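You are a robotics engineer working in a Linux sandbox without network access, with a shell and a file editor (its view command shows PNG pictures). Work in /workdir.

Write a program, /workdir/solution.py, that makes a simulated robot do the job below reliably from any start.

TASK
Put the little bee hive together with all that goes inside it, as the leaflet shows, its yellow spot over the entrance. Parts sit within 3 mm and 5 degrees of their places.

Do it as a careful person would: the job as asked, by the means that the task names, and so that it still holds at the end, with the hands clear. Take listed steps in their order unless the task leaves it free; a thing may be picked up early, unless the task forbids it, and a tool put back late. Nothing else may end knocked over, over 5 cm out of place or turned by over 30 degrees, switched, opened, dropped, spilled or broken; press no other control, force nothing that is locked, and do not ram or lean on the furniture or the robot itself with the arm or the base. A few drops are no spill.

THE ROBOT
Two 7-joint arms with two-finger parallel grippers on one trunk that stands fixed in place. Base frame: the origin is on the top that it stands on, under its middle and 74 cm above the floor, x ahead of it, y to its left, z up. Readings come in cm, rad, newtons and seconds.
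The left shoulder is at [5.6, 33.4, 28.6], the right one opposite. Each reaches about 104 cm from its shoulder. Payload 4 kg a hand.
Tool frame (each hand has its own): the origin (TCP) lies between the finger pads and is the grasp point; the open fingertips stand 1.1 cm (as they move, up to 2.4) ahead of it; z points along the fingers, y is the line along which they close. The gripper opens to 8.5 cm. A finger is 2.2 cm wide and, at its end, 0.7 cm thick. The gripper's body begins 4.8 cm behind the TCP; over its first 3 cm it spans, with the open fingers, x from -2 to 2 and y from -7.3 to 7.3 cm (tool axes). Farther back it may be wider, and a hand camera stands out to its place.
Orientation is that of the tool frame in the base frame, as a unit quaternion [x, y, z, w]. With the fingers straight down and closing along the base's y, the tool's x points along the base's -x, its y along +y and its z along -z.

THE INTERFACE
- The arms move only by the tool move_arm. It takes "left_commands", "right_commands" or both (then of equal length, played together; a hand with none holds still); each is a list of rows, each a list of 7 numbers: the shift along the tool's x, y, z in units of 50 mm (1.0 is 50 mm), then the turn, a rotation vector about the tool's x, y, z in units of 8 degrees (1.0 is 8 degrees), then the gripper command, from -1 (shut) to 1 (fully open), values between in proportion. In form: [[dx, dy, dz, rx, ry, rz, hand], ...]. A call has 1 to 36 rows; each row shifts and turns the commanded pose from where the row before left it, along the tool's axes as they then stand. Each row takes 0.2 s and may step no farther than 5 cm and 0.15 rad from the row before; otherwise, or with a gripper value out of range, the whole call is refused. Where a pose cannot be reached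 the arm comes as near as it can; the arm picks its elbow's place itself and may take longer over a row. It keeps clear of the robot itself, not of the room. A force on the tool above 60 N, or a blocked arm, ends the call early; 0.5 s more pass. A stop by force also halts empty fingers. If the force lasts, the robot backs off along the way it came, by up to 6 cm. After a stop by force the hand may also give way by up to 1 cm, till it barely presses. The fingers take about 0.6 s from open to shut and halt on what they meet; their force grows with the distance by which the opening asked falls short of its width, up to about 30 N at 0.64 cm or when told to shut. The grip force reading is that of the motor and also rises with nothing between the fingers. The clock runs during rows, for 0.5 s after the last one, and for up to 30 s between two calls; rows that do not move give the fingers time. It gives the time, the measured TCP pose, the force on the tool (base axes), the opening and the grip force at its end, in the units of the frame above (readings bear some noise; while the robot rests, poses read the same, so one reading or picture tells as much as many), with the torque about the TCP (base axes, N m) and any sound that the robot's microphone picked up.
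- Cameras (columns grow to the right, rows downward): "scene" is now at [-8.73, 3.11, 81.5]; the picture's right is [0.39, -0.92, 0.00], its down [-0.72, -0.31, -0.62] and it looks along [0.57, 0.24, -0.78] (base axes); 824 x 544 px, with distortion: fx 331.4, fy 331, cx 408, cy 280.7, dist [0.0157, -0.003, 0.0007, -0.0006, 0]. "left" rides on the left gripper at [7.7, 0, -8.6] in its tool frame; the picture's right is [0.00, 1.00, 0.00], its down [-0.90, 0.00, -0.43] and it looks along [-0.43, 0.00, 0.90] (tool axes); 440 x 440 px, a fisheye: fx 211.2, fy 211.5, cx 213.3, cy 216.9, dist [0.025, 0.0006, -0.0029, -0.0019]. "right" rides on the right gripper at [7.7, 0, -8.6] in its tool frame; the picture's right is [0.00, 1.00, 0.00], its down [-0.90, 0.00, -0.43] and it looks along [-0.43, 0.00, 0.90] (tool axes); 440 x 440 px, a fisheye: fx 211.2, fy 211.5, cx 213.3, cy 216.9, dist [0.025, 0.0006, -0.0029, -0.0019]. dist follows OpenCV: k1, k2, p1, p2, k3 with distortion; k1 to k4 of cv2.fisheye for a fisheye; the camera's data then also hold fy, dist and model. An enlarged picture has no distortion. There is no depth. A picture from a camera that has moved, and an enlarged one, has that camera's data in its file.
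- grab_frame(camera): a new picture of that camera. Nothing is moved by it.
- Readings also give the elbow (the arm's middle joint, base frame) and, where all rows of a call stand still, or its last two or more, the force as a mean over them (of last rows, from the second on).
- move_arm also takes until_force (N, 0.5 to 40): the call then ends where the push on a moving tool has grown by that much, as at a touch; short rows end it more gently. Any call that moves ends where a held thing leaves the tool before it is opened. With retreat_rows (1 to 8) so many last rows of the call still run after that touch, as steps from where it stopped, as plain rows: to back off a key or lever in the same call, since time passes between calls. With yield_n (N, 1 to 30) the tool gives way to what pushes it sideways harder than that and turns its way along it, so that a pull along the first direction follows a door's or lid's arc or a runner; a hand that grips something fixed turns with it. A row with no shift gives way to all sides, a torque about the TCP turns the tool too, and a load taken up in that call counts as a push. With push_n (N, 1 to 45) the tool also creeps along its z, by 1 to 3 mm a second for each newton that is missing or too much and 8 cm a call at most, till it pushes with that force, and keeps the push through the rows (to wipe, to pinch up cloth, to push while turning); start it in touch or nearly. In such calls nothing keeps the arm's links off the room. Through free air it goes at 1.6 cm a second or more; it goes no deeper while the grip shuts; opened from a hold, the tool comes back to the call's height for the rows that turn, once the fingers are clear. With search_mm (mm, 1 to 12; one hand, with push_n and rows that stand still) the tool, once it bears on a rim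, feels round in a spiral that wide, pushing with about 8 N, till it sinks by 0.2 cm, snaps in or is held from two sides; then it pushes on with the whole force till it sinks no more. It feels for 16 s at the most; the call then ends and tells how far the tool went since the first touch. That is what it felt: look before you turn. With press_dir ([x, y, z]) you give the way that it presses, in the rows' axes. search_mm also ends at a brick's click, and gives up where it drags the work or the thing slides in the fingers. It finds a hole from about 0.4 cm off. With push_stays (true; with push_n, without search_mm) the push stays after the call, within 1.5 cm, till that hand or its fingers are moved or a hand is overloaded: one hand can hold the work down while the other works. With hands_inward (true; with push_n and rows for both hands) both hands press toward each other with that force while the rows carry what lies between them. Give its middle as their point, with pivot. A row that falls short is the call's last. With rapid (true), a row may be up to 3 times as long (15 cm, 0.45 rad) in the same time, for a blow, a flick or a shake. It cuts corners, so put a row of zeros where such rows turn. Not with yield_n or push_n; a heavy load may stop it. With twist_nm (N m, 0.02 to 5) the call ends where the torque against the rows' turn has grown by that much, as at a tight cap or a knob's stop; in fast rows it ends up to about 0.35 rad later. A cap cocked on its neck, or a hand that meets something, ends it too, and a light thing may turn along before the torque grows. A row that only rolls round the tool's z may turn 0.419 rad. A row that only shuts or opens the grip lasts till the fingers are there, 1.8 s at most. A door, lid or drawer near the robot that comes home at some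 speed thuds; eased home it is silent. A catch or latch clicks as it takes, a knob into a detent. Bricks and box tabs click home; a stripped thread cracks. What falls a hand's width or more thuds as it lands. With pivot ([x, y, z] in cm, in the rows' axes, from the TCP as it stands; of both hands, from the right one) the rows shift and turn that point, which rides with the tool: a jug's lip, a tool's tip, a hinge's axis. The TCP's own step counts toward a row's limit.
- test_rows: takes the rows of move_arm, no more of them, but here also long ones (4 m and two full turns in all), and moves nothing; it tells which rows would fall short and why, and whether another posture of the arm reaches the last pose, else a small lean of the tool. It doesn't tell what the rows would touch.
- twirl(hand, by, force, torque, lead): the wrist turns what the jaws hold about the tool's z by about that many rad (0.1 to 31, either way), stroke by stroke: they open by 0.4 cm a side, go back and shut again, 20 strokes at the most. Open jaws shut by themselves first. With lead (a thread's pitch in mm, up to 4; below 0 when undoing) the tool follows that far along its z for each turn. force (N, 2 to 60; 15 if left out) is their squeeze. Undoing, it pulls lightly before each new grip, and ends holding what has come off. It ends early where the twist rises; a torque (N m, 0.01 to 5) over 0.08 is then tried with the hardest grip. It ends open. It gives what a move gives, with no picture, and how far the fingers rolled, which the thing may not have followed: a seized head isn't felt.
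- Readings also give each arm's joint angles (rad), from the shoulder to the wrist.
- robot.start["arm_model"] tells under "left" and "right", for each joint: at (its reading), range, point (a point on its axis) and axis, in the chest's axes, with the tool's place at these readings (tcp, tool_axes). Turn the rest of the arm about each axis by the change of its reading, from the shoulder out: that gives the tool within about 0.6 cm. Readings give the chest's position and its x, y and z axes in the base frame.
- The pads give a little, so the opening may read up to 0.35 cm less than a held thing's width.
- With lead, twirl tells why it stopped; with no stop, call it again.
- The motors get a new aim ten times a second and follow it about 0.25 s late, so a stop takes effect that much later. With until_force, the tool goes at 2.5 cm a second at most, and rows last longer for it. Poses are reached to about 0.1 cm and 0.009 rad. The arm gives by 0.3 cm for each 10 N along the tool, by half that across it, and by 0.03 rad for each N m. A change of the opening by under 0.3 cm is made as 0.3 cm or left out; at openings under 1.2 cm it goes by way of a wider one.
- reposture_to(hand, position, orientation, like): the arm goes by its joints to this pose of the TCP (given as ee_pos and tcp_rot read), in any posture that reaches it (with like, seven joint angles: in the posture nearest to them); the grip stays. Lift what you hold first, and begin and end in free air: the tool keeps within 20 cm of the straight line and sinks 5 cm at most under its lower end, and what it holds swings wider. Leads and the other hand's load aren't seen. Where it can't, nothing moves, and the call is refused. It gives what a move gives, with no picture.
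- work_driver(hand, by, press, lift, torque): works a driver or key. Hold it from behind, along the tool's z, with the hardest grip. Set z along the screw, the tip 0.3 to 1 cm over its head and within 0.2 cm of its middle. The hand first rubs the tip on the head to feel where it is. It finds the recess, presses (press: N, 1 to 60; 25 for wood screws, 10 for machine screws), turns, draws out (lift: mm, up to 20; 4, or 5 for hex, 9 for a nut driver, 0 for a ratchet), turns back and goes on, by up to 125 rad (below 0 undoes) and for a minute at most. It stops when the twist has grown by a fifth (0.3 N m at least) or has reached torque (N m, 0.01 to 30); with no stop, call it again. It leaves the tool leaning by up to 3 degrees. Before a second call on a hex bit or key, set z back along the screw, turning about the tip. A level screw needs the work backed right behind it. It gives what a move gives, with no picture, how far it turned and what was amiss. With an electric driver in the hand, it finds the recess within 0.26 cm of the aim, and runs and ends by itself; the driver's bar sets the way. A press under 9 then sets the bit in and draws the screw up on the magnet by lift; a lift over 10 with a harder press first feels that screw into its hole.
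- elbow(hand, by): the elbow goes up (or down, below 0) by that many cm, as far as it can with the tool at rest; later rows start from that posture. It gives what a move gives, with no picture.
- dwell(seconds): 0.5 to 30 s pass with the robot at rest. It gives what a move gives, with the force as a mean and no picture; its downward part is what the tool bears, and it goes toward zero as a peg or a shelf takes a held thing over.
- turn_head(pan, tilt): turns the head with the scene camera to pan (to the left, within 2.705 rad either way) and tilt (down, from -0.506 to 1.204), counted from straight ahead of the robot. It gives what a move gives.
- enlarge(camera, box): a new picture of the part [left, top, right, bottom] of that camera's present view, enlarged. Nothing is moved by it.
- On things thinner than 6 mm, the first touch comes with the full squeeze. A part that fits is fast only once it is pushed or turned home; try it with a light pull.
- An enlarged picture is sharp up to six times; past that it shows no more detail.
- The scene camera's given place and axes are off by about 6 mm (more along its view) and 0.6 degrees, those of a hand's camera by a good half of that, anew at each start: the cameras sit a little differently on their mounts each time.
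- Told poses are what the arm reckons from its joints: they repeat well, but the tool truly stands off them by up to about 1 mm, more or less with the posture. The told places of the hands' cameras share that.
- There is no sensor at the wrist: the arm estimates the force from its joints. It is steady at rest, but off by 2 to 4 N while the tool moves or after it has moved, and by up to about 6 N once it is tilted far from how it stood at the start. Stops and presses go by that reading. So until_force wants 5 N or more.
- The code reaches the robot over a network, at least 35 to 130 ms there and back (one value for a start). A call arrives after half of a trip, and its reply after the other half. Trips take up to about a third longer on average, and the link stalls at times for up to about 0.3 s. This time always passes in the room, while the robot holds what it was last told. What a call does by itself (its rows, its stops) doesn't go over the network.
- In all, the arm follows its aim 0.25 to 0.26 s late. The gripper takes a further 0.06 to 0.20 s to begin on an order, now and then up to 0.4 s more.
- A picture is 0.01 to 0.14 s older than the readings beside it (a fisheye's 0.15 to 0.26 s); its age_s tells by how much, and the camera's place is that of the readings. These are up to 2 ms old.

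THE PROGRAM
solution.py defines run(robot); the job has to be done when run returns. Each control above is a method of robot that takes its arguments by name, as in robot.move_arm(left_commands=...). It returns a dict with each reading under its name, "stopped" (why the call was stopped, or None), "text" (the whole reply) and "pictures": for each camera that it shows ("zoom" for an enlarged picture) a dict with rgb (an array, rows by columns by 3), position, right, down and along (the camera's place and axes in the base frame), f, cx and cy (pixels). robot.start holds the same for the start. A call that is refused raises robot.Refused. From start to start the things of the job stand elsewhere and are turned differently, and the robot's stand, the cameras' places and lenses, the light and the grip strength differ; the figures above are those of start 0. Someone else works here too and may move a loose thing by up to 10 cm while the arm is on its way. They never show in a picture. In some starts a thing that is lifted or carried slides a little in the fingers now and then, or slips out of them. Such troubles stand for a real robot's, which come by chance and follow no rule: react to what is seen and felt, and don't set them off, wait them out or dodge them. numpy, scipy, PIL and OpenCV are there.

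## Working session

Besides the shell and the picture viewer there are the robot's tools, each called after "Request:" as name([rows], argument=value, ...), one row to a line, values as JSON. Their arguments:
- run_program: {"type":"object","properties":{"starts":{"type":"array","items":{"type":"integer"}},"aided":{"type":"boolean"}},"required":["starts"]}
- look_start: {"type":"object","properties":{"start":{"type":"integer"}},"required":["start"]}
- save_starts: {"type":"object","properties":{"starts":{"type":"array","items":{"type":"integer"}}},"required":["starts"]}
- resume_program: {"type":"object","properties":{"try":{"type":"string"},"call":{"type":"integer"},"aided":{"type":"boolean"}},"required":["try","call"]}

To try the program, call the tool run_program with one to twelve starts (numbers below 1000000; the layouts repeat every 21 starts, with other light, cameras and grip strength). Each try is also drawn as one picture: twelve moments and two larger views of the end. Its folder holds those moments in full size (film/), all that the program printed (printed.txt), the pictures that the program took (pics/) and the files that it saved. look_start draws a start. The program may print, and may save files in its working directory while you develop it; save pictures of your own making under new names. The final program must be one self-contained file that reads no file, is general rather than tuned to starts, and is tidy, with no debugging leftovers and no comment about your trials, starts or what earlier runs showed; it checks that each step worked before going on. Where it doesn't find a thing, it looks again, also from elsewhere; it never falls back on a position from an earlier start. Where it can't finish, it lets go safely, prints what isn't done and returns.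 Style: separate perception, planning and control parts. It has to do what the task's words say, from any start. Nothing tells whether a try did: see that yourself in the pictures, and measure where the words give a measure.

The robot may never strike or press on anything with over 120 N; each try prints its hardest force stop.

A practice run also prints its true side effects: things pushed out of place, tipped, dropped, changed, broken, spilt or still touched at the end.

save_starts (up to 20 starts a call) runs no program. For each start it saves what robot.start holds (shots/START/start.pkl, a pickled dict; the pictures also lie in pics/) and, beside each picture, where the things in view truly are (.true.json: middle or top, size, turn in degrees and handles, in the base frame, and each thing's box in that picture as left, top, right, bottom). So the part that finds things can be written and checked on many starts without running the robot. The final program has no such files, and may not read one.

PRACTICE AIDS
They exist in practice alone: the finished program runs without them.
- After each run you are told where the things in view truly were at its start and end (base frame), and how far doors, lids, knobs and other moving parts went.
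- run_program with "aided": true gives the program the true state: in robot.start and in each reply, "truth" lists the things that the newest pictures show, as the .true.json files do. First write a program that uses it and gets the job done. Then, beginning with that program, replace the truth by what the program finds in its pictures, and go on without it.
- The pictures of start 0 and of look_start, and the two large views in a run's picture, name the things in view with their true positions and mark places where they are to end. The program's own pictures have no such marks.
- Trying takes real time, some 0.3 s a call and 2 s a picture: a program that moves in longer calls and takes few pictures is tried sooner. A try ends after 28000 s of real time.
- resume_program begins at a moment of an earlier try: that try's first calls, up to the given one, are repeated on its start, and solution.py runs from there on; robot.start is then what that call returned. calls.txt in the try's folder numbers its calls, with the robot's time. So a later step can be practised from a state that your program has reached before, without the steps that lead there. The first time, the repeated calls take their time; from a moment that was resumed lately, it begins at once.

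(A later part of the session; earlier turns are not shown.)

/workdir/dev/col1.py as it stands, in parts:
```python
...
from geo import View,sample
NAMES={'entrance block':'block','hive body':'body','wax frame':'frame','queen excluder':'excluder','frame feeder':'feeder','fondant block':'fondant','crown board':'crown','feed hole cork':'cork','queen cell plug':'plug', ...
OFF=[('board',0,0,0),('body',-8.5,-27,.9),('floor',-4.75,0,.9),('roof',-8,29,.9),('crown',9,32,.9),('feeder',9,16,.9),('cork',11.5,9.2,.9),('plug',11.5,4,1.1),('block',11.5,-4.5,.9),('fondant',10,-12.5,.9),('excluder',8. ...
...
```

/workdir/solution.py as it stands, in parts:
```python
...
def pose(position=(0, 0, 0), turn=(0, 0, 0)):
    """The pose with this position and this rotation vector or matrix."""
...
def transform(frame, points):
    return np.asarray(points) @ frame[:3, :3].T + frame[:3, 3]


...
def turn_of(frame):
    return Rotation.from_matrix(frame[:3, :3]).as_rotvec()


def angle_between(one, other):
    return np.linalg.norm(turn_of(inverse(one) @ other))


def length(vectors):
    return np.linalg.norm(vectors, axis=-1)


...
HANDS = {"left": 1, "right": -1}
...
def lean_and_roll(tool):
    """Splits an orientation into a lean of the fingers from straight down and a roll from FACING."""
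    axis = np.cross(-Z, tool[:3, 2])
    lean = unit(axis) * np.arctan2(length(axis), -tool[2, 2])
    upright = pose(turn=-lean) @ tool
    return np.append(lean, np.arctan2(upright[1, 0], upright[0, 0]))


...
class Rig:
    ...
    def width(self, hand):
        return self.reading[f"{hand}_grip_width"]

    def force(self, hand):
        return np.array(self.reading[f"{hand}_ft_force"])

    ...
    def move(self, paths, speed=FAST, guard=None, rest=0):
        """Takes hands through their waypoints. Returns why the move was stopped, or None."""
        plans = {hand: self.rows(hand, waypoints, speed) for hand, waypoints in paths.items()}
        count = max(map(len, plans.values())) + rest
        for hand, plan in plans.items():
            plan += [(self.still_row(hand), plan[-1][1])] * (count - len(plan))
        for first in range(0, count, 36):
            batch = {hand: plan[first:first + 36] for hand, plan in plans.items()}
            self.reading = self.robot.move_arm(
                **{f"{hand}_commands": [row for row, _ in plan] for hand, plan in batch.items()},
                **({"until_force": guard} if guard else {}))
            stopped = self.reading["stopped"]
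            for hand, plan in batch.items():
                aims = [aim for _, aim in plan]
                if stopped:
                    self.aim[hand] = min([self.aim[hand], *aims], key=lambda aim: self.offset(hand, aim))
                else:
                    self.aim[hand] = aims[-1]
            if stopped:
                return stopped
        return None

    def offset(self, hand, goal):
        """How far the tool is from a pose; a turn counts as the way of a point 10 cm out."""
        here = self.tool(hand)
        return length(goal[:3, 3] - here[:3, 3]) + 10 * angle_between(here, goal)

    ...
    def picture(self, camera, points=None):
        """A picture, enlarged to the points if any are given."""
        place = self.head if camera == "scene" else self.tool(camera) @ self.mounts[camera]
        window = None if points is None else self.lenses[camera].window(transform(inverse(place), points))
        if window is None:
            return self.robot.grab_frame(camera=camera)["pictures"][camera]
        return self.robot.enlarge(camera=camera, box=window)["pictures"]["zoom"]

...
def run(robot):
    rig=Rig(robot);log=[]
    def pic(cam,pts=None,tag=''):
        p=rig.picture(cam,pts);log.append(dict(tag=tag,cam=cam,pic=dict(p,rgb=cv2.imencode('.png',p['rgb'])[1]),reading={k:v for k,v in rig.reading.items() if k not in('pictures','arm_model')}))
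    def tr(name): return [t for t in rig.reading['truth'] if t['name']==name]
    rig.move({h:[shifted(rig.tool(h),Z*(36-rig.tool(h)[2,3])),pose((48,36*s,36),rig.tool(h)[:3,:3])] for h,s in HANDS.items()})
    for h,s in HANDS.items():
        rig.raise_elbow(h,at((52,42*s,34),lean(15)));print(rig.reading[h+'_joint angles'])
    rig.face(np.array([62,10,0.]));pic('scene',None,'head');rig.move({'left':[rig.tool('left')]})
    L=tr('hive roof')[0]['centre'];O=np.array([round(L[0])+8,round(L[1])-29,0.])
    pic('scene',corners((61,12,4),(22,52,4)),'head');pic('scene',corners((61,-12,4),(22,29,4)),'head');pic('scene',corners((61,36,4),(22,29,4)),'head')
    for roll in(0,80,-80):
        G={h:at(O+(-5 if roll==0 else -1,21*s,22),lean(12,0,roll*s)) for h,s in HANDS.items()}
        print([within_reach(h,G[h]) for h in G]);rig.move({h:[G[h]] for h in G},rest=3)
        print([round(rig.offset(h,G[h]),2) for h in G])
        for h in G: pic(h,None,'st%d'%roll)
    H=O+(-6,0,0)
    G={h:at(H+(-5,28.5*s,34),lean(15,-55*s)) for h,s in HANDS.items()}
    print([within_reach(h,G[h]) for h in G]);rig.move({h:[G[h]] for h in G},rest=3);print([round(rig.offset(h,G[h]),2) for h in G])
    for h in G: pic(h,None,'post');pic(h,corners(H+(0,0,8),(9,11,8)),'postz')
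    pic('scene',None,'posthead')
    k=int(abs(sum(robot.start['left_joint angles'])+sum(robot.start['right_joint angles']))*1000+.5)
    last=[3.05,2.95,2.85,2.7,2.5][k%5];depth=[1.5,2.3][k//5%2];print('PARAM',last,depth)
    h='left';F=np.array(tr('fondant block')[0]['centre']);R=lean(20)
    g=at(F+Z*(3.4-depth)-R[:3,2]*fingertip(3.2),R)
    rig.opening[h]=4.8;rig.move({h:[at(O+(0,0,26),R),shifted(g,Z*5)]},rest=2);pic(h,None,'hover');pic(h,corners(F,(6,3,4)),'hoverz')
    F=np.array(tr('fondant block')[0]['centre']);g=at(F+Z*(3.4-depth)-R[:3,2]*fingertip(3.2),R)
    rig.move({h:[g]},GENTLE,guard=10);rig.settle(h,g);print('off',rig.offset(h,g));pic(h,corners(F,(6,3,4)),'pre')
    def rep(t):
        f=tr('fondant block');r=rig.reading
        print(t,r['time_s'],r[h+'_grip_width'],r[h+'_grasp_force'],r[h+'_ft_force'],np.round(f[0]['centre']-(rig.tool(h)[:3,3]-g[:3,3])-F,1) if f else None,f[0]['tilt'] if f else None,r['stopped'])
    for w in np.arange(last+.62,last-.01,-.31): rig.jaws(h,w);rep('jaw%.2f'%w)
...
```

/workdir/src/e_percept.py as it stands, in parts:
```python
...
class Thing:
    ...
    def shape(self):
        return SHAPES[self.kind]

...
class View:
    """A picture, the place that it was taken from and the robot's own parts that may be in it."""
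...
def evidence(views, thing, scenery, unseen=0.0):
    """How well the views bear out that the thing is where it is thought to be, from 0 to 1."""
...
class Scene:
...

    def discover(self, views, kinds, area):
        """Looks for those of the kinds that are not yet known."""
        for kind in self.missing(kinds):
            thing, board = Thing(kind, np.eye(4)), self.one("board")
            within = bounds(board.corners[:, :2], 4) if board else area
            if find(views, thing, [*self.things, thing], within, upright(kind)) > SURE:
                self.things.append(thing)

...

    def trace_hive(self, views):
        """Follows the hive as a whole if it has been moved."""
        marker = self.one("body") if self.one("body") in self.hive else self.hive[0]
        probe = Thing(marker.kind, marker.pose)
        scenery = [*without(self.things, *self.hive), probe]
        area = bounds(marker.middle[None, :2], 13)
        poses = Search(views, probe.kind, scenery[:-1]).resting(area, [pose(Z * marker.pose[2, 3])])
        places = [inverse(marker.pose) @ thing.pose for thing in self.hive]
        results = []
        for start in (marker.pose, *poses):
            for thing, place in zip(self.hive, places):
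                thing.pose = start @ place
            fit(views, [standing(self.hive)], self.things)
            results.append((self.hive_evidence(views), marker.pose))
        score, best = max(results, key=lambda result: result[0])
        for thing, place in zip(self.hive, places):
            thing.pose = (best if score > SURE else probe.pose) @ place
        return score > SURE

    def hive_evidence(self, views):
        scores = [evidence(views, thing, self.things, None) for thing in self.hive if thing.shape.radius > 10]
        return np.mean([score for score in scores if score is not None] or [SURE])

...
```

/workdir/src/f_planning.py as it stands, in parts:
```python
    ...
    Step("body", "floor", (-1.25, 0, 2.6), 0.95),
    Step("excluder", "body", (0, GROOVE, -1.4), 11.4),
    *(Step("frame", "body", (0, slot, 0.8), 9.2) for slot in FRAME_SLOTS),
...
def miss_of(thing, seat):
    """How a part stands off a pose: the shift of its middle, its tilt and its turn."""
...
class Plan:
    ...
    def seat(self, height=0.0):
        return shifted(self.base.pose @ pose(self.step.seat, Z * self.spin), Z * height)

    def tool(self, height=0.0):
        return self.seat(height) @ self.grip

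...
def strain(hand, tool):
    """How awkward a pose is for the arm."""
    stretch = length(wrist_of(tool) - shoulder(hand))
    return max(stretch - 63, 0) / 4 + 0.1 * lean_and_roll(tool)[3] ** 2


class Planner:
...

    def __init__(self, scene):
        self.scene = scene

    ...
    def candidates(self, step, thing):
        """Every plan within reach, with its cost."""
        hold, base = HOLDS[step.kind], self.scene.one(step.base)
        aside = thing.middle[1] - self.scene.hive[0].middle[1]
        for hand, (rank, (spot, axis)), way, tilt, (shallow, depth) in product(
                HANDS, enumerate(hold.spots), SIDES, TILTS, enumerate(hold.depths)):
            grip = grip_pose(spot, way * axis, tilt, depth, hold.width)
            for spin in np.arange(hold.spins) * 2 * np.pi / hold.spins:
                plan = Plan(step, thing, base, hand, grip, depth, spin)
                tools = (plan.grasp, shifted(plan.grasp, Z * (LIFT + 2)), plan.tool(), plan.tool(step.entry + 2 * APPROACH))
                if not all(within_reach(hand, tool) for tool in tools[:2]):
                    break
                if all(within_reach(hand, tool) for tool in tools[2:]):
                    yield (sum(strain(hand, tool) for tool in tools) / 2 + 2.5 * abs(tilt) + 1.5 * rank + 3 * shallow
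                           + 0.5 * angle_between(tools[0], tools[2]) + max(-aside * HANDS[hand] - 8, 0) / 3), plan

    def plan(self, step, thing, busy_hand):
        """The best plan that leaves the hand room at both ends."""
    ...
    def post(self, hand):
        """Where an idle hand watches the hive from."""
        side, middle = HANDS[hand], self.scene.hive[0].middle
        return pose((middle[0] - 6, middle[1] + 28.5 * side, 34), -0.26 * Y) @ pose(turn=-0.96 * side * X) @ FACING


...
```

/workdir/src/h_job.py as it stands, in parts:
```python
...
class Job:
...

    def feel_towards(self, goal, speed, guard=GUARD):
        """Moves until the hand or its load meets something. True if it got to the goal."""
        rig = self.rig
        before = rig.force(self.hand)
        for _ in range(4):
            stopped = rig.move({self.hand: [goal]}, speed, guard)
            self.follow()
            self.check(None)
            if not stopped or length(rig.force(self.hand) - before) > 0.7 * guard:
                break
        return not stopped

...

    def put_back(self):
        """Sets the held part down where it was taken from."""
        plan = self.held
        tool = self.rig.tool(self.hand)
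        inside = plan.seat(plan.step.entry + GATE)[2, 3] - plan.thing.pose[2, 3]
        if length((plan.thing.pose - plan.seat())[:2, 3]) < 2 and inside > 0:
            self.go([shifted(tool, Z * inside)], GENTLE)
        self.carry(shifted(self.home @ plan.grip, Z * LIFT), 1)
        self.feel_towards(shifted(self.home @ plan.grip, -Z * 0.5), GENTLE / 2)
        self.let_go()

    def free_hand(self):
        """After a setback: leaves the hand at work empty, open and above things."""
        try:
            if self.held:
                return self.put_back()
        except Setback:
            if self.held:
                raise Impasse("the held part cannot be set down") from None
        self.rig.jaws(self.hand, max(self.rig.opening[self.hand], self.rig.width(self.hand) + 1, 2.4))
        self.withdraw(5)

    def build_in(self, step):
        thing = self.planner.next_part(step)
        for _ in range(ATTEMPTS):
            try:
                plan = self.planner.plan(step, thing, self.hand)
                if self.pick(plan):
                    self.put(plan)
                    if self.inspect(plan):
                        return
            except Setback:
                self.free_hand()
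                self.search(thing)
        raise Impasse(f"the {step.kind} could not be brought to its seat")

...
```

```bash
cd /workdir; python3 - <<'E'
s=open('src/f_planning.py').read()
s=s.replace("return max(stretch - 63, 0) / 4 +","return max(stretch - 66, 0) / 3 +").replace("/ 2 + 2.5 * abs(tilt) +","/ 2 + 4 * abs(tilt) +")
open('src/f_planning.py','w').write(s)
E
OMP_NUM_THREADS=1 python3 dev/plan1.py | cut -c1-40,75-200 | head -16
cat > dev/tail.py <<'E'


# ---- development harness
import pickle, time, traceback, zlib
np.set_printoptions(precision=2, suppress=True, linewidth=200)
NAMES = {'hive floor':'floor','entrance block':'block','hive body':'body','queen excluder':'excluder','wax frame':'frame','frame feeder':'feeder','fondant block':'fondant','crown board':'crown','feed hole cork':'cork','queen cell plug':'plug','hive roof':'roof'}
class D: log=None; t=0; truth=[]; snaps=[]; notes=[]; job=None; pics=0; depth=0
def L(*a):
    print('%6.1f'%D.t, *a, file=D.log, flush=True)
def NOTE(*a):
    L('!!',*a); D.notes.append('%.0f '%D.t+' '.join(map(str,a))[:110])
class Proxy:
    def __init__(s,r): s._r=r; s.start=r.start; s.Refused=r.Refused
    def __getattr__(s,n):
        f=getattr(s._r,n)
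        def g(**k):
            r=f(**k); D.t=r.get('time_s',D.t)
            if n in('grab_frame','enlarge'): D.pics+=1
            if 'truth' in r: D.truth=r['truth']
            if r.get('stopped'): L('   stop:',r['stopped'][:90],[r[h+'_ft_force'] for h in HANDS if h+'_commands' in k])
            for l in r.get('text','').split('\n'):
                if 'heard' in l: NOTE(l)
            return r
        return g
def TR(thing):
    c=[t for t in D.truth if NAMES.get(t['name'])==thing.kind]
    if not c: return '-'
    t=min(c,key=lambda t:length(np.array(t['centre'])-thing.middle))
    return 'true %s y%s t%s err %s'%(t['centre'],t['yaw'],t['tilt'],thing.middle-t['centre'])
def PS(thing): return '%s %s %s'%(thing.kind,thing.middle,np.degrees(turn_of(thing.pose)).round(1))
_vi=View.__init__
def vi(s,picture,mount,solids,limbs):
    _vi(s,picture,mount,solids,limbs); r=D.job.rig
    s.meta=dict(pic={k:v for k,v in picture.items() if k!='rgb'},crc=zlib.crc32(np.ascontiguousarray(picture['rgb']).tobytes()),cam=[c for c,m in D.job.scene.mounts.items() if m is mount][0],limbs=limbs,tools={h:r.tool(h) for h in HANDS},widths={h:r.width(h) for h in HANDS})
View.__init__=vi
def wrap_scene(name):
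    f=getattr(Scene,name)
    def g(s,views,*a):
        thing=a[0] if a and isinstance(a[0],Thing) else None
        snap=dict(name=name,t=D.t,views=[v.meta for v in views],mounts={c:m.error.copy() for c,m in s.mounts.items()},things=[(t.kind,t.pose.copy()) for t in s.things],hive=[s.things.index(t) for t in s.hive],thing=s.things.index(thing) if thing else None,args=a[1:] if thing else a,truth=D.truth)
        before=[t.pose.copy() for t in s.things];t0=time.process_time()
        r=f(s,views,*a); dt=time.process_time()-t0
        snap['after']=[(t.kind,t.pose.copy()) for t in s.things];snap['result']=r;D.snaps.append(snap);n=len(D.snaps)-1
        if thing:
            b=before[s.things.index(thing)]
            L('  #%d'%n,name,r,PS(thing),'moved',thing.middle-transform(b,thing.shape.middle),'ev %.2f'%evidence(views,thing,s.things),[round(evidence([v],thing,s.things),2) for v in views],'hive %.2f'%s.hive_evidence(views) if name=='measure' else '',TR(thing),'cpu %.1f'%dt)
        elif name=='trace_hive': NOTE('#%d trace_hive'%n,r,s.hive[0].middle-transform(before[s.things.index(s.hive[0])],s.hive[0].shape.middle))
        elif name=='refresh': L('  #%d refresh'%n,'cpu %.1f'%dt,np.array([evidence(views,t,s.things,9) for t in s.things]))
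        else: L('  #%d'%n,name,len(s.things),'cpu %.1f'%dt)
        return r
    setattr(Scene,name,g)
for n in('discover','confirm','trace','trace_hive','refresh','measure'): wrap_scene(n)
def wrap(cls,name,pre=None,post=None):
    f=getattr(cls,name)
    def g(s,*a,**k):
        if pre: pre(s,*a,**k)
        try: r=f(s,*a,**k)
        except (Setback,Impasse) as e:
            if not hasattr(e,'seen'): e.seen=1; NOTE(type(e).__name__,name,e)
            raise
        if post: post(s,r,*a,**k)
        return r
    setattr(cls,name,g)
def MS(plan,h=0):
    sh,ti,tu=miss_of(plan.thing,plan.seat(h)); return '%s tilt %.1f turn %.1f'%(sh,np.degrees(ti),np.degrees(tu))
def TRM(plan):
    g=lambda th:min([t for t in D.truth if NAMES.get(t['name'])==th.kind] or [dict(centre=[np.nan]*3)],key=lambda t:length(np.array(t['centre'])-th.middle))['centre']
    return np.array(g(plan.thing))-g(plan.base)-(transform(plan.seat(),plan.thing.shape.middle)-plan.base.middle)
wrap(Job,'__init__',pre=lambda s,r:setattr(D,'job',s))
wrap(Job,'survey',post=lambda s,r:[L(' ',PS(t),TR(t)) for t in s.scene.things])
wrap(Job,'build_in',pre=lambda s,st:(L('=====',st.kind),SAVE()))
wrap(Planner,'plan',post=lambda s,p,*a:L(' plan',p.hand,np.degrees(lean_and_roll(p.grasp))[[0,1,3]].round(),np.degrees(lean_and_roll(p.tool()))[[0,1,3]].round(),'d',p.depth,'open',p.opening))
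wrap(Job,'pick',post=lambda s,r,p:L(' picked',r,s.rig.width(s.hand),s.rig.reading[s.hand+'_grasp_force']))
wrap(Job,'feel_towards',post=lambda s,r,g,*a:L('   feel',r,s.rig.tool(s.hand)[:3,3]-g[:3,3],'F',s.rig.force(s.hand)))
wrap(Job,'settle',post=lambda s,r,g,*a:L('   settle',s.rig.tool(s.hand)[:3,3]-g[:3,3],'%.3f'%angle_between(s.rig.tool(s.hand),g)))
def offs(s,r,w,*a):
    o=s.rig.offset(s.hand,w[-1])
    if o>.5: L('   SHORT go',s.rig.tool(s.hand)[:3,3]-w[-1][:3,3],'%.2f'%o)
wrap(Job,'go',post=offs)
wrap(Job,'travel',post=lambda s,r,h,g,o:s.rig.offset(h,g)>.6 and NOTE('SHORT travel',h,'%.2f'%s.rig.offset(h,g)))
wrap(Job,'measure',post=lambda s,r,p:L('   held miss',MS(p),'true',TRM(p)))
wrap(Job,'align',post=lambda s,r,p,h,*a:L(' align',r,'h %.2f'%h))
wrap(Job,'lower',post=lambda s,r,p,*a:L(' lower',r) if r else NOTE('lower failed',p.thing.kind,MS(p)))
wrap(Job,'inspect',post=lambda s,r,p:L(' inspect',r,MS(p),'true',TRM(p)) if r else NOTE('unseated',p.thing.kind,MS(p)))
for n in('put','put_back','free_hand','search','carry','let_go'): wrap(Job,n,pre=lambda s,*a,n=n:L(' >',n))
def SAVE(): pickle.dump(D.snaps,open('snaps.pkl','wb'))
_run=run
def run(robot):
    D.log=open('log.txt','w')
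    try: _run(Proxy(robot))
    except Exception: L(traceback.format_exc()); print(traceback.format_exc()[-700:])
    SAVE(); print('t %.0f pics %d cpu %.0f'%(D.t,D.pics,time.process_time())); print('\n'.join(D.notes[:12]))
E
cat > dev/mk.sh <<'E'
#!/bin/bash
cd /workdir; cat src/*.py "$@" > solution.py; python3 -m py_compile solution.py; rm -rf __pycache__
E
chmod +x dev/mk.sh; dev/mk.sh dev/tail.py; python3 -m pyflakes solution.py 2>&1 | head
```

```text
(63, 13, 0)
 block    left  lean [-15.  -0. -90.] -> d 1.2 open 3.20 drop 0.0 z [34, 10, 7] [9, 9, 9] wr 71 t 0.2 0.1
 body     right lean [  0.  -0. -90.] ->.3] d 3.2 open 3.20 drop 0.0 z [34, 17, 16] [17, 17, 16] wr 68 t 0.1 0.1
 excluder right lean [  0. -23.   0.] ->.4] d 2.4 open 2.40 drop 0.0 z [21, 21, 18] [29, 29, 28] wr 69 t 0.1 0.1
 frame    right lean [  0. -15.   0.] ->.1] d 1.7 open 3.40 drop 1.6 z [22, 22, 16] [28, 28, 27] wr 70 t 0.1 0.1
 frame    right lean [  0. -15.   0.] ->.1] d 1.7 open 3.40 drop 1.1 z [22, 22, 16] [28, 28, 27] wr 68 t 0.0 0.2
 frame    right lean [ 0. -8.  0.] -> [ 1.7 open 3.40 drop 1.1 z [22, 22, 16] [28, 28, 27] wr 69 t 0.1 0.2
 frame    right lean [ 0. -8.  0.] -> [ 1.7 open 3.40 drop 1.1 z [22, 22, 16] [28, 28, 27] wr 68 t 0.1 0.2
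 feeder   left  lean [ 0. -8.  0.] -> [ 1.6 open 6.20 drop 1.5 z [34, 16, 13] [25, 25, 25] wr 67 t 0.1 0.1
 fondant  right lean [  0. -23.   0.] ->.5] d 1.9 open 5.20 drop 2.4 z [34, 16, 13] [24, 24, 24] wr 69 t 0.1 0.2
 crown    left  lean [  0.  -0. -90.] ->.5] d 1.7 open 2.60 drop 0.0 z [34, 13, 10] [21, 21, 21] wr 66 t 0.1 0.2
 cork     left  lean [ 0. -8.  0.] -> [ 1.15 open 4.40 drop 0.0 z [25, 25, 8] [23, 23, 21] wr 70 t 0.2 0.2
 plug     left  lean [ 0. -8.  0.] -> [ 1.1 open 4.20 drop 0.0 z [25, 25, 10] [25, 25, 23] wr 71 t 0.2 0.2
 roof     left  lean [  0.  -0. -90.] -> d 1.8 open 3.76 drop 0.0 z [25, 25, 13] [28, 28, 28] wr 63 t 0.1 0.2
(58, 13, 0)
 block    left  lean [  0.  -0. -90.] -> d 1.2 open 3.20 drop 0.0 z [34, 10, 7] [9, 9, 9] wr 69 t 0.1 0.1
python3.13: No module named pyflakes
```

Request:
run_program(starts=[0,1,2,3], aided=true)

```text
start 0: the program ran to its end; ended at 888 s after 608 calls; force stops 0; side effects: none; picture: runs/012_start0/film.png
truly, at the start (base frame, cm): entrance block middle [74.5, 8.5, 1.6], turned 90.0 degrees; hive body middle [54.5, -14.0, 5.9], turned 90.0 degrees; wax frame middle [71.5, -26.0, 6.0], turned 90.0 degrees; wax frame middle [71.5, -21.0, 6.0], turned 90.0 degrees; wax frame middle [71.5, -16.0, 6.0], turned 90.0 degrees; wax frame middle [71.5, -11.0, 6.0], turned 90.0 degrees; queen excluder middle [71.5, -6.0, 7.0], turned 90.0 degrees; frame feeder middle [72.0, 29.0, 4.7], turned 90.0 degrees; fondant block middle [73.0, 0.5, 4.3], turned 90.0 degrees; crown board middle [72.0, 45.0, 2.8], turned 90.0 degrees; queen cell plug middle [74.5, 17.0, 3.0], turned 90.0 degrees; feed hole cork middle [74.5, 22.2, 2.0], turned 90.0 degrees; hive roof middle [55.0, 42.0, 4.5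], turned 90.0 degrees; hive leaflet middle [34.7, 21.7, 13.3], turned 90.0 degrees; hive floor middle [58.2, 13.0, 2.7], turned 90.0 degrees; hive board middle [63.0, 13.0, 1.8], turned 90.0 degrees
truly, at the end (base frame, cm): entrance block middle [62.8, 8.6, 2.8], turned 90.0 degrees; hive body middle [57.1, 13.1, 8.5], turned 90.0 degrees; wax frame middle [57.2, 6.2, 9.4], turned 90.0 degrees; wax frame middle [57.2, 9.0, 9.4], turned 91.0 degrees; wax frame middle [57.1, 11.7, 9.4], turned 90.0 degrees; wax frame middle [57.2, 14.3, 9.4], turned 90.0 degrees; queen excluder middle [57.1, 16.1, 8.2], turned 90.0 degrees; frame feeder middle [57.1, 19.1, 10.7], turned 90.0 degrees; fondant block middle [72.6, -0.3, 4.3], turned 87.0 degrees; crown board middle [72.0, 45.0, 2.8], turned 90.0 degrees; queen cell plug middle [74.5, 17.0, 3.0], turned 90.0 degrees; feed hole cork middle [74.5, 22.2, 2.0], turned 90.0 degrees; hive roof middle [55.0, 42.0, 4.5], turned 90.0 degrees; hive leaflet middle [34.7, 21.7, 13.3], turned 90.0 degrees; hive floor middle [58.3, 13.0, 2.7], turned 90.0 degrees; hive board middle [63.0, 13.0, 1.8], turned 90.0 degrees
Stopped: the fondant could not be brought to its seat. Not in place: fondant, crown, cork, plug, roof.
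t 888 pics 224 cpu 176
571 Setback measure the held part or the hive cannot be made out
607 Setback pick the part is not between the fingers
633 heard: thud
633 Setback go stopped in row 8 (right hand): the held thing left the tool; the commanded pose is now the measured
653 Setback pick the part is not where it was
672 Setback pick the part is not between the fingers
724 Setback measure the held part or the hive cannot be made out
796 Setback measure the held part or the hive cannot be made out
863 Setback measure the held part or the hive cannot be made out
883 Impasse build_in the fondant could not be brought to its seat

start 1: the program ran to its end; ended at 467 s after 289 calls; force stops 0; side effects: none; picture: runs/012_start1/film.png
truly, at the start (base frame, cm): entrance block middle [74.5, 8.5, 1.6], turned 90.0 degrees; hive body middle [54.5, -14.0, 5.9], turned 90.0 degrees; wax frame middle [71.5, -26.0, 6.0], turned 90.0 degrees; wax frame middle [71.5, -21.0, 6.0], turned 90.0 degrees; wax frame middle [71.5, -16.0, 6.0], turned 90.0 degrees; wax frame middle [71.5, -11.0, 6.0], turned 90.0 degrees; queen excluder middle [71.5, -6.0, 7.0], turned 90.0 degrees; frame feeder middle [72.0, 29.0, 4.7], turned 90.0 degrees; fondant block middle [73.0, 0.5, 4.3], turned 90.0 degrees; crown board middle [72.0, 45.0, 2.8], turned 90.0 degrees; queen cell plug middle [74.5, 17.0, 3.0], turned 90.0 degrees; feed hole cork middle [74.5, 22.2, 2.0], turned 90.0 degrees; hive roof middle [55.0, 42.0, 4.5], turned 90.0 degrees; hive leaflet middle [35.5, 22.3, 13.3], turned 91.0 degrees; hive floor middle [58.3, 13.0, 2.7], turned 90.0 degrees; hive board middle [63.0, 13.0, 1.8], turned 90.0 degrees
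truly, at the end (base frame, cm): entrance block middle [62.9, 8.5, 2.8], turned 90.0 degrees; hive body middle [57.0, 13.0, 8.5], turned 90.0 degrees; wax frame middle [71.5, -26.0, 6.0], turned 90.0 degrees; wax frame middle [71.5, -21.0, 6.0], turned 90.0 degrees; wax frame middle [71.5, -16.0, 6.0], turned 90.0 degrees; wax frame middle [71.5, -11.0, 6.0], turned 90.0 degrees; queen excluder middle [71.5, -6.0, 7.0], turned 90.0 degrees; frame feeder middle [72.0, 29.0, 4.7], turned 90.0 degrees; fondant block middle [73.0, 0.5, 4.3], turned 90.0 degrees; crown board middle [72.0, 45.0, 2.8], turned 90.0 degrees; queen cell plug middle [74.5, 17.0, 3.0], turned 90.0 degrees; feed hole cork middle [74.5, 22.2, 2.0], turned 90.0 degrees; hive roof middle [55.0, 42.0, 4.5], turned 90.0 degrees; hive leaflet middle [35.5, 22.3, 13.3], turned 91.0 degrees; hive floor middle [58.3, 13.0, 2.7], turned 90.0 degrees; hive board middle [63.0, 13.0, 1.8], turned 90.0 degrees
Stopped: the excluder could not be brought to its seat. Not in place: excluder, frame, frame, frame, frame, feeder, fondant, crown, cork, plug, roof.
t 467 pics 117 cpu 118
175 #15 trace_hive False [ 0.  0. -0.]
175 Setback measure the held part or the hive cannot be made out
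236 #23 trace_hive False [ 0.  0. -0.]
236 Setback measure the held part or the hive cannot be made out
313 Setback pick the part is not between the fingers
336 Setback pick the part is not between the fingers
358 Setback pick the part is not between the fingers
379 Setback pick the part is not between the fingers
401 Setback pick the part is not between the fingers
418 Setback pick the part is not between the fingers
435 Setback pick the part is not between the fingers
455 Setback pick the part is not between the fingers

start 2: the program ran to its end; ended at 867 s after 619 calls; force stops 0; side effects: none; picture: runs/012_start2/film.png
truly, at the start (base frame, cm): entrance block middle [69.5, 13.5, 1.6], turned 90.0 degrees; hive body middle [49.5, -9.0, 5.9], turned 90.0 degrees; wax frame middle [66.5, -21.0, 6.0], turned 90.0 degrees; wax frame middle [66.5, -16.0, 6.0], turned 90.0 degrees; wax frame middle [66.5, -11.0, 6.0], turned 90.0 degrees; wax frame middle [66.5, -6.0, 6.0], turned 90.0 degrees; queen excluder middle [66.5, -1.0, 7.0], turned 90.0 degrees; frame feeder middle [67.0, 34.0, 4.7], turned 90.0 degrees; fondant block middle [68.0, 5.5, 4.3], turned 90.0 degrees; crown board middle [67.0, 50.0, 2.8], turned 90.0 degrees; queen cell plug middle [69.5, 22.0, 3.0], turned 90.0 degrees; feed hole cork middle [69.5, 27.2, 2.0], turned 90.0 degrees; hive roof middle [50.0, 47.0, 4.5], turned 90.0 degrees; hive leaflet middle [28.2, 25.1, 13.3], turned 93.0 degrees; hive floor middle [53.3, 18.0, 2.7], turned 90.0 degrees; hive board middle [58.0, 18.0, 1.8], turned 90.0 degrees
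truly, at the end (base frame, cm): entrance block middle [57.8, 13.5, 2.8], turned 90.0 degrees; hive body middle [52.0, 17.9, 8.5], turned 90.0 degrees; wax frame middle [52.0, 16.5, 9.4], turned 89.0 degrees; fondant block middle [52.0, 23.6, 10.7], turned 90.0 degrees; crown board middle [52.0, 17.9, 15.4], turned 90.0 degrees; queen cell plug middle [69.5, 21.9, 3.0], turned 92.0 degrees; feed hole cork middle [69.4, 27.1, 2.0], turned 90.0 degrees; hive roof middle [50.0, 47.0, 4.5], turned 90.0 degrees; hive leaflet middle [28.2, 25.1, 13.3], turned 93.0 degrees; hive floor middle [53.3, 18.0, 2.7], turned 90.0 degrees; hive board middle [58.0, 18.0, 1.8], turned 90.0 degrees
Stopped: the cork could not be brought to its seat. Not in place: cork, plug, roof.
t 868 pics 233 cpu 181
191 Setback pick the part is not between the fingers
212 Setback pick the part is not between the fingers
231 Setback pick the part is not between the fingers
252 Setback pick the part is not between the fingers
273 Setback pick the part is not between the fingers
290 Setback pick the part is not between the fingers
306 Setback pick the part is not between the fingers
790 Setback pick the part is not between the fingers
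834 Setback measure the held part or the hive cannot be made out
858 Impasse build_in the cork could not be brought to its seat

start 3: the program ran to its end; ended at 668 s after 472 calls; force stops 0; side effects: none; picture: runs/012_start3/film.png
truly, at the start (base frame, cm): entrance block middle [69.5, 13.5, 1.6], turned 90.0 degrees; hive body middle [49.5, -9.0, 5.9], turned 90.0 degrees; wax frame middle [66.5, -21.0, 6.0], turned 90.0 degrees; wax frame middle [66.5, -16.0, 6.0], turned 90.0 degrees; wax frame middle [66.5, -11.0, 6.0], turned 90.0 degrees; wax frame middle [66.5, -6.0, 6.0], turned 90.0 degrees; queen excluder middle [66.5, -1.0, 7.0], turned 90.0 degrees; frame feeder middle [67.0, 34.0, 4.7], turned 90.0 degrees; fondant block middle [68.0, 5.5, 4.3], turned 90.0 degrees; crown board middle [67.0, 50.0, 2.8], turned 90.0 degrees; queen cell plug middle [69.5, 22.0, 3.0], turned 90.0 degrees; feed hole cork middle [69.5, 27.2, 2.0], turned 90.0 degrees; hive roof middle [50.0, 47.0, 4.5], turned 90.0 degrees; hive leaflet middle [28.0, 21.8, 13.3], turned 86.0 degrees; hive floor middle [53.3, 18.0, 2.7], turned 90.0 degrees; hive board middle [58.0, 18.0, 1.8], turned 90.0 degrees
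truly, at the end (base frame, cm): entrance block middle [56.8, 13.0, 2.8], turned 88.0 degrees; hive body middle [51.1, 17.8, 8.5], turned 87.0 degrees; wax frame middle [66.5, -21.0, 6.0], turned 90.0 degrees; wax frame middle [50.9, 13.2, 9.1], turned 87.0 degrees; wax frame middle [51.1, 16.5, 9.4], turned 87.0 degrees; wax frame middle [51.2, 19.2, 9.4], turned 87.0 degrees; queen excluder middle [51.3, 20.9, 8.2], turned 87.0 degrees; frame feeder middle [67.0, 34.0, 4.7], turned 90.0 degrees; fondant block middle [68.0, 5.5, 4.3], turned 90.0 degrees; crown board middle [67.0, 50.0, 2.8], turned 90.0 degrees; queen cell plug middle [69.5, 22.0, 3.0], turned 90.0 degrees; feed hole cork middle [69.5, 27.2, 2.0], turned 90.0 degrees; hive roof middle [50.0, 47.0, 4.5], turned 90.0 degrees; hive leaflet middle [28.0, 21.8, 13.3], turned 86.0 degrees; hive floor middle [52.4, 17.6, 2.7], turned 87.0 degrees
Stopped: the frame could not be brought to its seat. Not in place: frame, frame, feeder, fondant, crown, cork, plug, roof.
t 668 pics 176 cpu 159
196 Setback pick the part is not between the fingers
404 heard: thud
404 Setback go the part slipped out
456 lower failed frame [-0.15 -0.03  9.3 ] tilt 2.6 turn 0.9
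477 lower failed frame [-0.07  0.05  9.27] tilt 0.9 turn 0.0
529 unseated frame [-0.14 -0.03  0.39] tilt 1.3 turn 0.4
552 Setback pick the fingers did not close on the part
569 Setback pick the fingers did not close on the part
593 Setback pick the part is not between the fingers
614 Setback pick the part is not between the fingers
632 Setback pick the part is not between the fingers
655 Setback pick the part is not between the fingers
```

```bash
cd /workdir; sed -n 1,125p runs/012_start0/log.txt | cut -c1-230
```

```text
  21.7   #0 discover 4 cpu 4.4
  42.5   #1 discover 4 cpu 0.0
  42.5   #2 discover 15 cpu 54.3
  42.5   body [ 54.37 -14.     5.9 ] [ 0.  -0.  -0.1] true [54.5, -14.0, 5.9] y90.0 t0 err [-0.13  0.    0.  ]
  42.5   feeder [72.03 29.02  4.65] [-0.  -0.  -0.1] true [72.0, 29.0, 4.7] y90.0 t0 err [ 0.03  0.02 -0.05]
  42.5   floor [58.22 13.05  2.66] [ 0.   0.  -0.2] true [58.2, 13.0, 2.7] y90.0 t0 err [ 0.02  0.05 -0.04]
  42.5   roof [55.08 42.11  4.5 ] [  0.    0.  179.9] true [55.0, 42.0, 4.5] y90.0 t0 err [ 0.08  0.11 -0.  ]
  42.5   board [62.98 13.01  0.45] [  0.   -0.  179.7] -
  42.5   fondant [72.92  0.48  4.3 ] [ -0.  -0. 180.] true [73.0, 0.5, 4.3] y90.0 t0 err [-0.08 -0.02  0.  ]
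  42.5   frame [ 71.37 -16.04   5.95] [-0.   0.  -0.4] true [71.5, -16.0, 6.0] y90.0 t0 err [-0.13 -0.04 -0.05]
  42.5   frame [ 71.34 -21.03   5.95] [-0.  -0.  -0.1] true [71.5, -21.0, 6.0] y90.0 t0 err [-0.16 -0.03 -0.05]
  42.5   frame [ 71.36 -26.02   5.95] [-0.  -0.  -0.1] true [71.5, -26.0, 6.0] y90.0 t0 err [-0.14 -0.02 -0.05]
  42.5   frame [ 71.4  -11.04   5.95] [-0.  -0.  -0.1] true [71.5, -11.0, 6.0] y90.0 t0 err [-0.1  -0.04 -0.05]
  42.5   excluder [71.38 -6.01  6.95] [ 0. -0. -0.] true [71.5, -6.0, 7.0] y90.0 t0 err [-0.12 -0.01 -0.05]
  42.5   crown [72.08 45.03  2.75] [ 0.  -0.  -0.2] true [72.0, 45.0, 2.8] y90.0 t0 err [ 0.08  0.03 -0.05]
  42.5   block [74.45  8.47  1.6 ] [ -0.    0.  179.8] true [74.5, 8.5, 1.6] y90.0 t0 err [-0.05 -0.03 -0.  ]
  42.5   plug [74.44 17.03  3.  ] [  0.    0.  103.9] true [74.5, 17.0, 3.0] y90.0 t0 err [-0.06  0.03  0.  ]
  42.5   cork [74.46 22.22  1.95] [  0.  -0. -81.] true [74.5, 22.2, 2.0] y90.0 t0 err [-0.04  0.02 -0.05]
  42.5 ===== block
  42.5  plan left [-15.   0.  90.] [-15.   0.  90.] d 1.2 open 3.2
  87.9   #3 confirm True block [74.56  8.47  1.6 ] [ -0.    0.  179.6] moved [ 0.11 -0.   -0.  ] ev 0.94 [0.95, 0.94]  true [74.5, 8.5, 1.6] y90.0 t0 err [ 0.06 -0.03 -0.  ] cpu 0.7
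  87.9   #4 refresh cpu 0.1 [0.81 0.87 0.81 0.69 0.69 0.8  0.86 0.84 0.78 0.89 0.83 0.92 0.94 0.61 0.78]
  92.9    feel True [-0.    0.02  0.02] F [ 0.3 -0.6 -0.2]
  92.9    settle [-0.    0.02  0.02] 0.004
  92.9   #5 confirm True block [74.6   8.41  1.6 ] [ -0.    0.  179.8] moved [ 0.04 -0.06  0.  ] ev 0.96 [0.96]  true [74.5, 8.5, 1.6] y90.0 t0 err [ 0.1  -0.09 -0.  ] cpu 0.3
  94.6  picked True 1.21 30.2
  94.6  > put
  96.1  > carry
  98.9   #6 measure True block [62.74  8.47  6.74] [ -0.6  -0.5 179.2] moved [-0.02 -0.07  0.01] ev 0.81 [0.9, 0.67, 0.88] hive 0.79 true [62.7, 8.5, 6.7] y89.0 t0 err [ 0.04 -0.03  0.04] cpu 1.1
  98.9    held miss [0.06 0.01 3.94] tilt 0.5 turn 0.6 true [-0.04 -0.04  3.87]
 102.1    feel True [-0.02 -0.04 -0.06] F [ 0.3 -1.3  0.7]
 106.7    settle [ 0.06  0.09 -0.  ] 0.007
 106.7   #7 measure True block [62.86  8.58  5.02] [   0.3    0.5 -180. ] moved [-0.    0.    0.03] ev 0.83 [0.88, 0.75, 0.87] hive 0.77 true [62.8, 8.6, 4.9] y90.0 t0 err [ 0.06 -0.02  0.12] cpu 1.1
 106.7    held miss [-0.05 -0.09  2.22] tilt 0.4 turn 0.2 true [0.06 0.06 2.07]
 112.8    settle [ 0.07 -0.04 -0.11] 0.009
 112.8  align True h 2.20
 116.1    feel True [-0.01 -0.02  0.14] F [-1.4 -0.7  2. ]
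 116.1   #8 measure True block [62.83  8.51  2.84] [ -0.7  -0.7 179.2] moved [0.02 0.04 0.  ] ev 0.80 [0.86, 0.75, 0.82] hive 0.77 true [62.8, 8.6, 2.8] y90.0 t0 err [ 0.03 -0.09  0.04] cpu 1.1
 116.1    held miss [-0.   -0.01  0.04] tilt 0.6 turn 0.6 true [-0.04  0.06 -0.03]
 116.1  lower True
 116.1  > let_go
 121.2   #9 measure True block [62.83  8.51  2.78] [ -4.    1.3 179.7] moved [ 0.01  0.01 -0.02] ev 0.87 [0.96, 0.82, 0.87] hive 0.77 true [62.8, 8.6, 2.8] y90.0 t0 err [ 0.03 -0.09 -0.02] cpu 1.1
 121.2  inspect True [-0.01 -0.   -0.  ] tilt 0.0 turn 0.1 true [-0.04  0.06 -0.03]
 121.2 ===== body
 121.2  plan right [ 0. -0. 90.] [ 0.  0. 90.] d 3.2 open 3.2
 135.1   #10 confirm True body [ 54.39 -14.02   5.9 ] [ 0.  -0.  -0.1] moved [ 0.02 -0.02  0.  ] ev 0.85 [0.83, 0.87]  true [54.5, -14.0, 5.9] y90.0 t0 err [-0.11 -0.02  0.  ] cpu 0.7
 135.1   #11 refresh cpu 0.1 [0.85 0.91 0.73 0.86 0.83 0.75 0.76 0.75 0.71 0.74 0.84 0.95 0.78 0.62 0.85]
 141.6    feel True [ 0.02  0.02 -0.02] F [ 0.8 -1.5  0.4]
 142.8    settle [ 0.02  0.01 -0.01] 0.002
 142.8   #12 confirm True body [ 54.41 -14.06   5.9 ] [ 0.  -0.  -0.1] moved [ 0.01 -0.04  0.  ] ev 0.83 [0.83]  true [54.5, -14.0, 5.9] y90.0 t0 err [-0.09 -0.06  0.  ] cpu 0.3
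 144.3  picked True 1.21 30.4
 144.3  > put
 145.8  > carry
 150.4   #13 measure True body [56.92 13.02 12.05] [ 0.1  0.  -0.3] moved [-0.08  0.01  0.03] ev 0.84 [0.84, 0.81, 0.87] hive 0.58 true [57.0, 13.0, 12.0] y90.0 t0 err [-0.08  0.02  0.05] cpu 1.3
 150.4    held miss [-0.01  0.02  3.55] tilt 0.1 turn 0.1 true [-0.06 -0.    3.46]
 153.8    feel True [ 0.04 -0.03 -0.02] F [ 0.3 -1.7 -1.7]
 157.3    settle [-0.01 -0.02  0.04] 0.004
 157.3   #14 measure True body [56.9  12.98 10.28] [ 0.3  0.1 -0.3] moved [-0.03  0.   -0.01] ev 0.84 [0.85, 0.8, 0.88] hive 0.53 true [57.0, 13.0, 10.2] y90.0 t0 err [-0.1  -0.02  0.08] cpu 1.4
 157.3    held miss [-0.04 -0.01  1.78] tilt 0.3 turn 0.2 true [-0.06 -0.    1.66]
 163.6    settle [ 0.01 -0.02  0.02] 0.005
 163.6  align True h 1.75
 166.5    stop: stopped in row 12 (right hand): the force on the tool changed by as much as was asked; the [[0.5, -2.3, -0.9]]
 168.1    stop: stopped in row 4 (right hand): the force on the tool changed by as much as was asked; the  [[1.4, -1.2, -0.7]]
 169.4    stop: stopped in row 4 (right hand): the force on the tool changed by as much as was asked; the  [[0.4, -0.8, -0.9]]
 170.9    stop: stopped in row 4 (right hand): the force on the tool changed by as much as was asked; the  [[0.5, -2.6, -1.2]]
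 170.9    feel False [0.05 0.04 0.55] F [ 0.5 -2.6 -1.2]
 170.9   #15 measure True body [57.01 13.09  8.52] [-0.   0.   0.1] moved [ 0.02  0.02 -0.42] ev 0.83 [0.83, 0.8, 0.86] hive 0.52 true [57.1, 13.1, 8.5] y90.0 t0 err [-0.09 -0.01  0.02] cpu 1.3
 170.9    held miss [0.05 0.06 0.02] tilt 0.0 turn 0.2 true [ 0.04  0.1  -0.04]
 170.9  lower True
 170.9  > let_go
 176.5   #16 measure True body [57.05 13.08  8.51] [ 0.  -0.1  0.1] moved [0.09 0.06 0.01] ev 0.84 [0.84, 0.79, 0.89] hive 0.52 true [57.1, 13.1, 8.5] y90.0 t0 err [-0.05 -0.02  0.01] cpu 1.3
 176.5  inspect True [ 0.09  0.07 -0.  ] tilt 0.0 turn 0.3 true [ 0.04  0.1  -0.04]
 176.5 ===== excluder
 176.5  plan right [ -0. -23.  -0.] [  0. -23.   0.] d 2.4 open 2.4
 183.5   #17 confirm True excluder [71.36 -6.04  6.95] [ 0.  -0.  -0.3] moved [-0.02 -0.02  0.  ] ev 0.76 [0.64, 0.81]  true [71.5, -6.0, 7.0] y90.0 t0 err [-0.14 -0.04 -0.05] cpu 0.7
 183.5   #18 refresh cpu 0.2 [0.85 0.88 0.68 0.81 0.79 0.63 0.78 0.79 0.77 0.78 0.76 0.93 0.82 0.77 0.91]
 189.4    feel True [-0.05  0.01 -0.  ] F [-0.1 -2.2  1.5]
 194.1    settle [-0.02  0.02 -0.03] 0.005
 194.1   #19 confirm True excluder [71.39 -6.08  6.95] [ 0.  -0.  -0.1] moved [ 0.03 -0.05 -0.  ] ev 0.80 [0.8]  true [71.5, -6.0, 7.0] y90.0 t0 err [-0.11 -0.08 -0.05] cpu 0.2
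 195.5  picked True 0.35 25.7
 195.5  > put
 197.1  > carry
 202.6   #20 measure True excluder [57.16 16.16 22.27] [ 0.  -0.   0.2] moved [ 0.08 -0.02  0.11] ev 0.75 [0.74, 0.71, 0.82] hive 0.67 true [57.2, 16.2, 22.2] y90.0 t0 err [-0.04 -0.04  0.07] cpu 1.5
 202.6    held miss [ 0.15 -0.   14.12] tilt 0.0 turn 0.1 true [ 0.11  0.   14.05]
 206.1    feel True [-0.04 -0.01 -0.02] F [-0.2 -2.   0.4]
 210.7    settle [-0.04 -0.03 -0.05] 0.002
 210.7   #21 measure True excluder [56.96 16.16 20.26] [0.1 0.1 0.1] moved [ 0.    0.03 -0.04] ev 0.75 [0.74, 0.71, 0.8] hive 0.64 true [57.1, 16.2, 20.2] y90.0 t0 err [-0.14 -0.04  0.06] cpu 1.4
 210.7    held miss [-0.04 -0.01 12.11] tilt 0.1 turn 0.0 true [ 0.01  0.   12.05]
 217.1    settle [0.07 0.02 0.03] 0.002
 217.1  align True h 12.20
 219.2    feel True [-0.   -0.03 -0.  ] F [ 0.3 -2.3  0.7]
 226.0    feel True [-0.01 -0.05  0.04] F [-0.2 -1.2  0.6]
 227.6    feel True [0.03 0.04 0.62] F [-0.3 -2.1  7.8]
 228.7   #22 measure True excluder [57.02 16.33  8.07] [ 1.   0.3 -0.1] moved [ 0.    0.1  -0.59] ev 0.57 [0.74, 0.56, 0.72] hive 0.64 true [57.1, 16.2, 8.1] y90.0 t0 err [-0.08  0.13 -0.03] cpu 1.3
 228.7    held miss [ 0.    0.14 -0.08] tilt 1.0 turn 0.2 true [ 0.01  0.   -0.05]
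 228.7  lower True
 228.7  > let_go
 233.5    SHORT go [-0.05 -0.07 -0.5 ] 0.53
 235.0   #23 measure True excluder [56.97 16.17  8.12] [ 0.2  0.6 -0.5] moved [-0.05 -0.03 -0.03] ev 0.67 [0.73, 0.64, 0.7] hive 0.65 true [57.1, 16.1, 8.2] y90.0 t0 err [-0.13  0.07 -0.08] cpu 1.5
 235.0  inspect True [-0.05 -0.03 -0.  ] tilt 0.0 turn 0.6 true [ 0.01 -0.1   0.05]
 235.0 ===== frame
 235.0  plan right [ -0. -15.  -0.] [  0. -15.   0.] d 1.7 open 3.4
 240.7   #24 confirm True frame [ 71.34 -11.04   5.95] [-0.  -0.  -0.1] moved [-0.06 -0.01  0.  ] ev 0.88 [0.89, 0.88]  true [71.5, -11.0, 6.0] y90.0 t0 err [-0.16 -0.04 -0.05] cpu 0.6
 240.7   #25 refresh cpu 0.1 [0.84 0.9  0.65 0.83 0.79 0.56 0.84 0.79 0.8  0.88 0.57 0.94 0.79 0.78 0.91]
 246.0    feel True [ 0.04  0.01 -0.03] F [ 0.1 -1.8  1.8]
 250.7    settle [ 0.06  0.02 -0.01] 0.004
 250.7   #26 confirm True frame [ 71.36 -11.06   5.95] [-0.  -0.  -0.1] moved [ 0.02 -0.02 -0.  ] ev 0.95 [0.95]  true [71.5, -11.0, 6.0] y90.0 t0 err [-0.14 -0.06 -0.05] cpu 0.2
 252.1  picked True 1.41 29.5
 252.1  > put
 253.6  > carry
 259.3   #27 measure True frame [57.11 14.36 21.22] [ 0.3 -0.1  0.2] moved [0.05 0.   0.04] ev 0.83 [0.86, 0.82, 0.83] hive 0.66 true [57.2, 14.4, 21.2] y90.0 t0 err [-0.09 -0.04  0.02] cpu 1.4
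 259.3    held miss [ 0.1  -0.02 11.87] tilt 0.3 turn 0.1 true [ 0.11  0.   11.85]
 262.7    feel True [-0.05 -0.04 -0.04] F [-0.3 -0.9  0.7]
 267.4    settle [-0.08  0.06 -0.01] 0.005
 267.4   #28 measure True frame [56.95 14.44 19.34] [ 0.  -0.1  0.4] moved [-0.01 -0.   -0.  ] ev 0.84 [0.81, 0.81, 0.85] hive 0.63 true [57.0, 14.4, 19.3] y91.0 t0 err [-0.05  0.04  0.04] cpu 1.4
 267.4    held miss [-0.07  0.07  9.99] tilt 0.1 turn 0.3 true [-0.09  0.    9.95]
 273.8    settle [-0.02  0.06  0.02] 0.005
 273.8  align True h 10.00
 275.9    feel True [-0.03 -0.01 -0.03] F [ 0.7 -1.7  1.1]
 280.5    feel True [ 0.01 -0.01  0.02] F [-0.1 -1.7  0.8]
 281.5    feel True [-0.    0.02 -0.02] F [-0.5 -2.2  1.4]
 281.5    settle [-0.    0.02 -0.02] 0.004
 281.5   #29 measure True frame [57.02 14.39 10.54] [-0.  -0.1 -0.2] moved [ 0.   -0.01 -0.39] ev 0.85 [0.84, 0.8, 0.86] hive 0.63 true [57.1, 14.4, 10.5] y90.0 t0 err [-0.08 -0.01  0.04] cpu 1.4
 281.5    held miss [0.01 0.02 1.19] tilt 0.1 turn 0.3 true [0.01 0.   1.15]
 283.9    feel True [ 0.03 -0.    0.02] F [-0.1 -1.6 -0.3]
```

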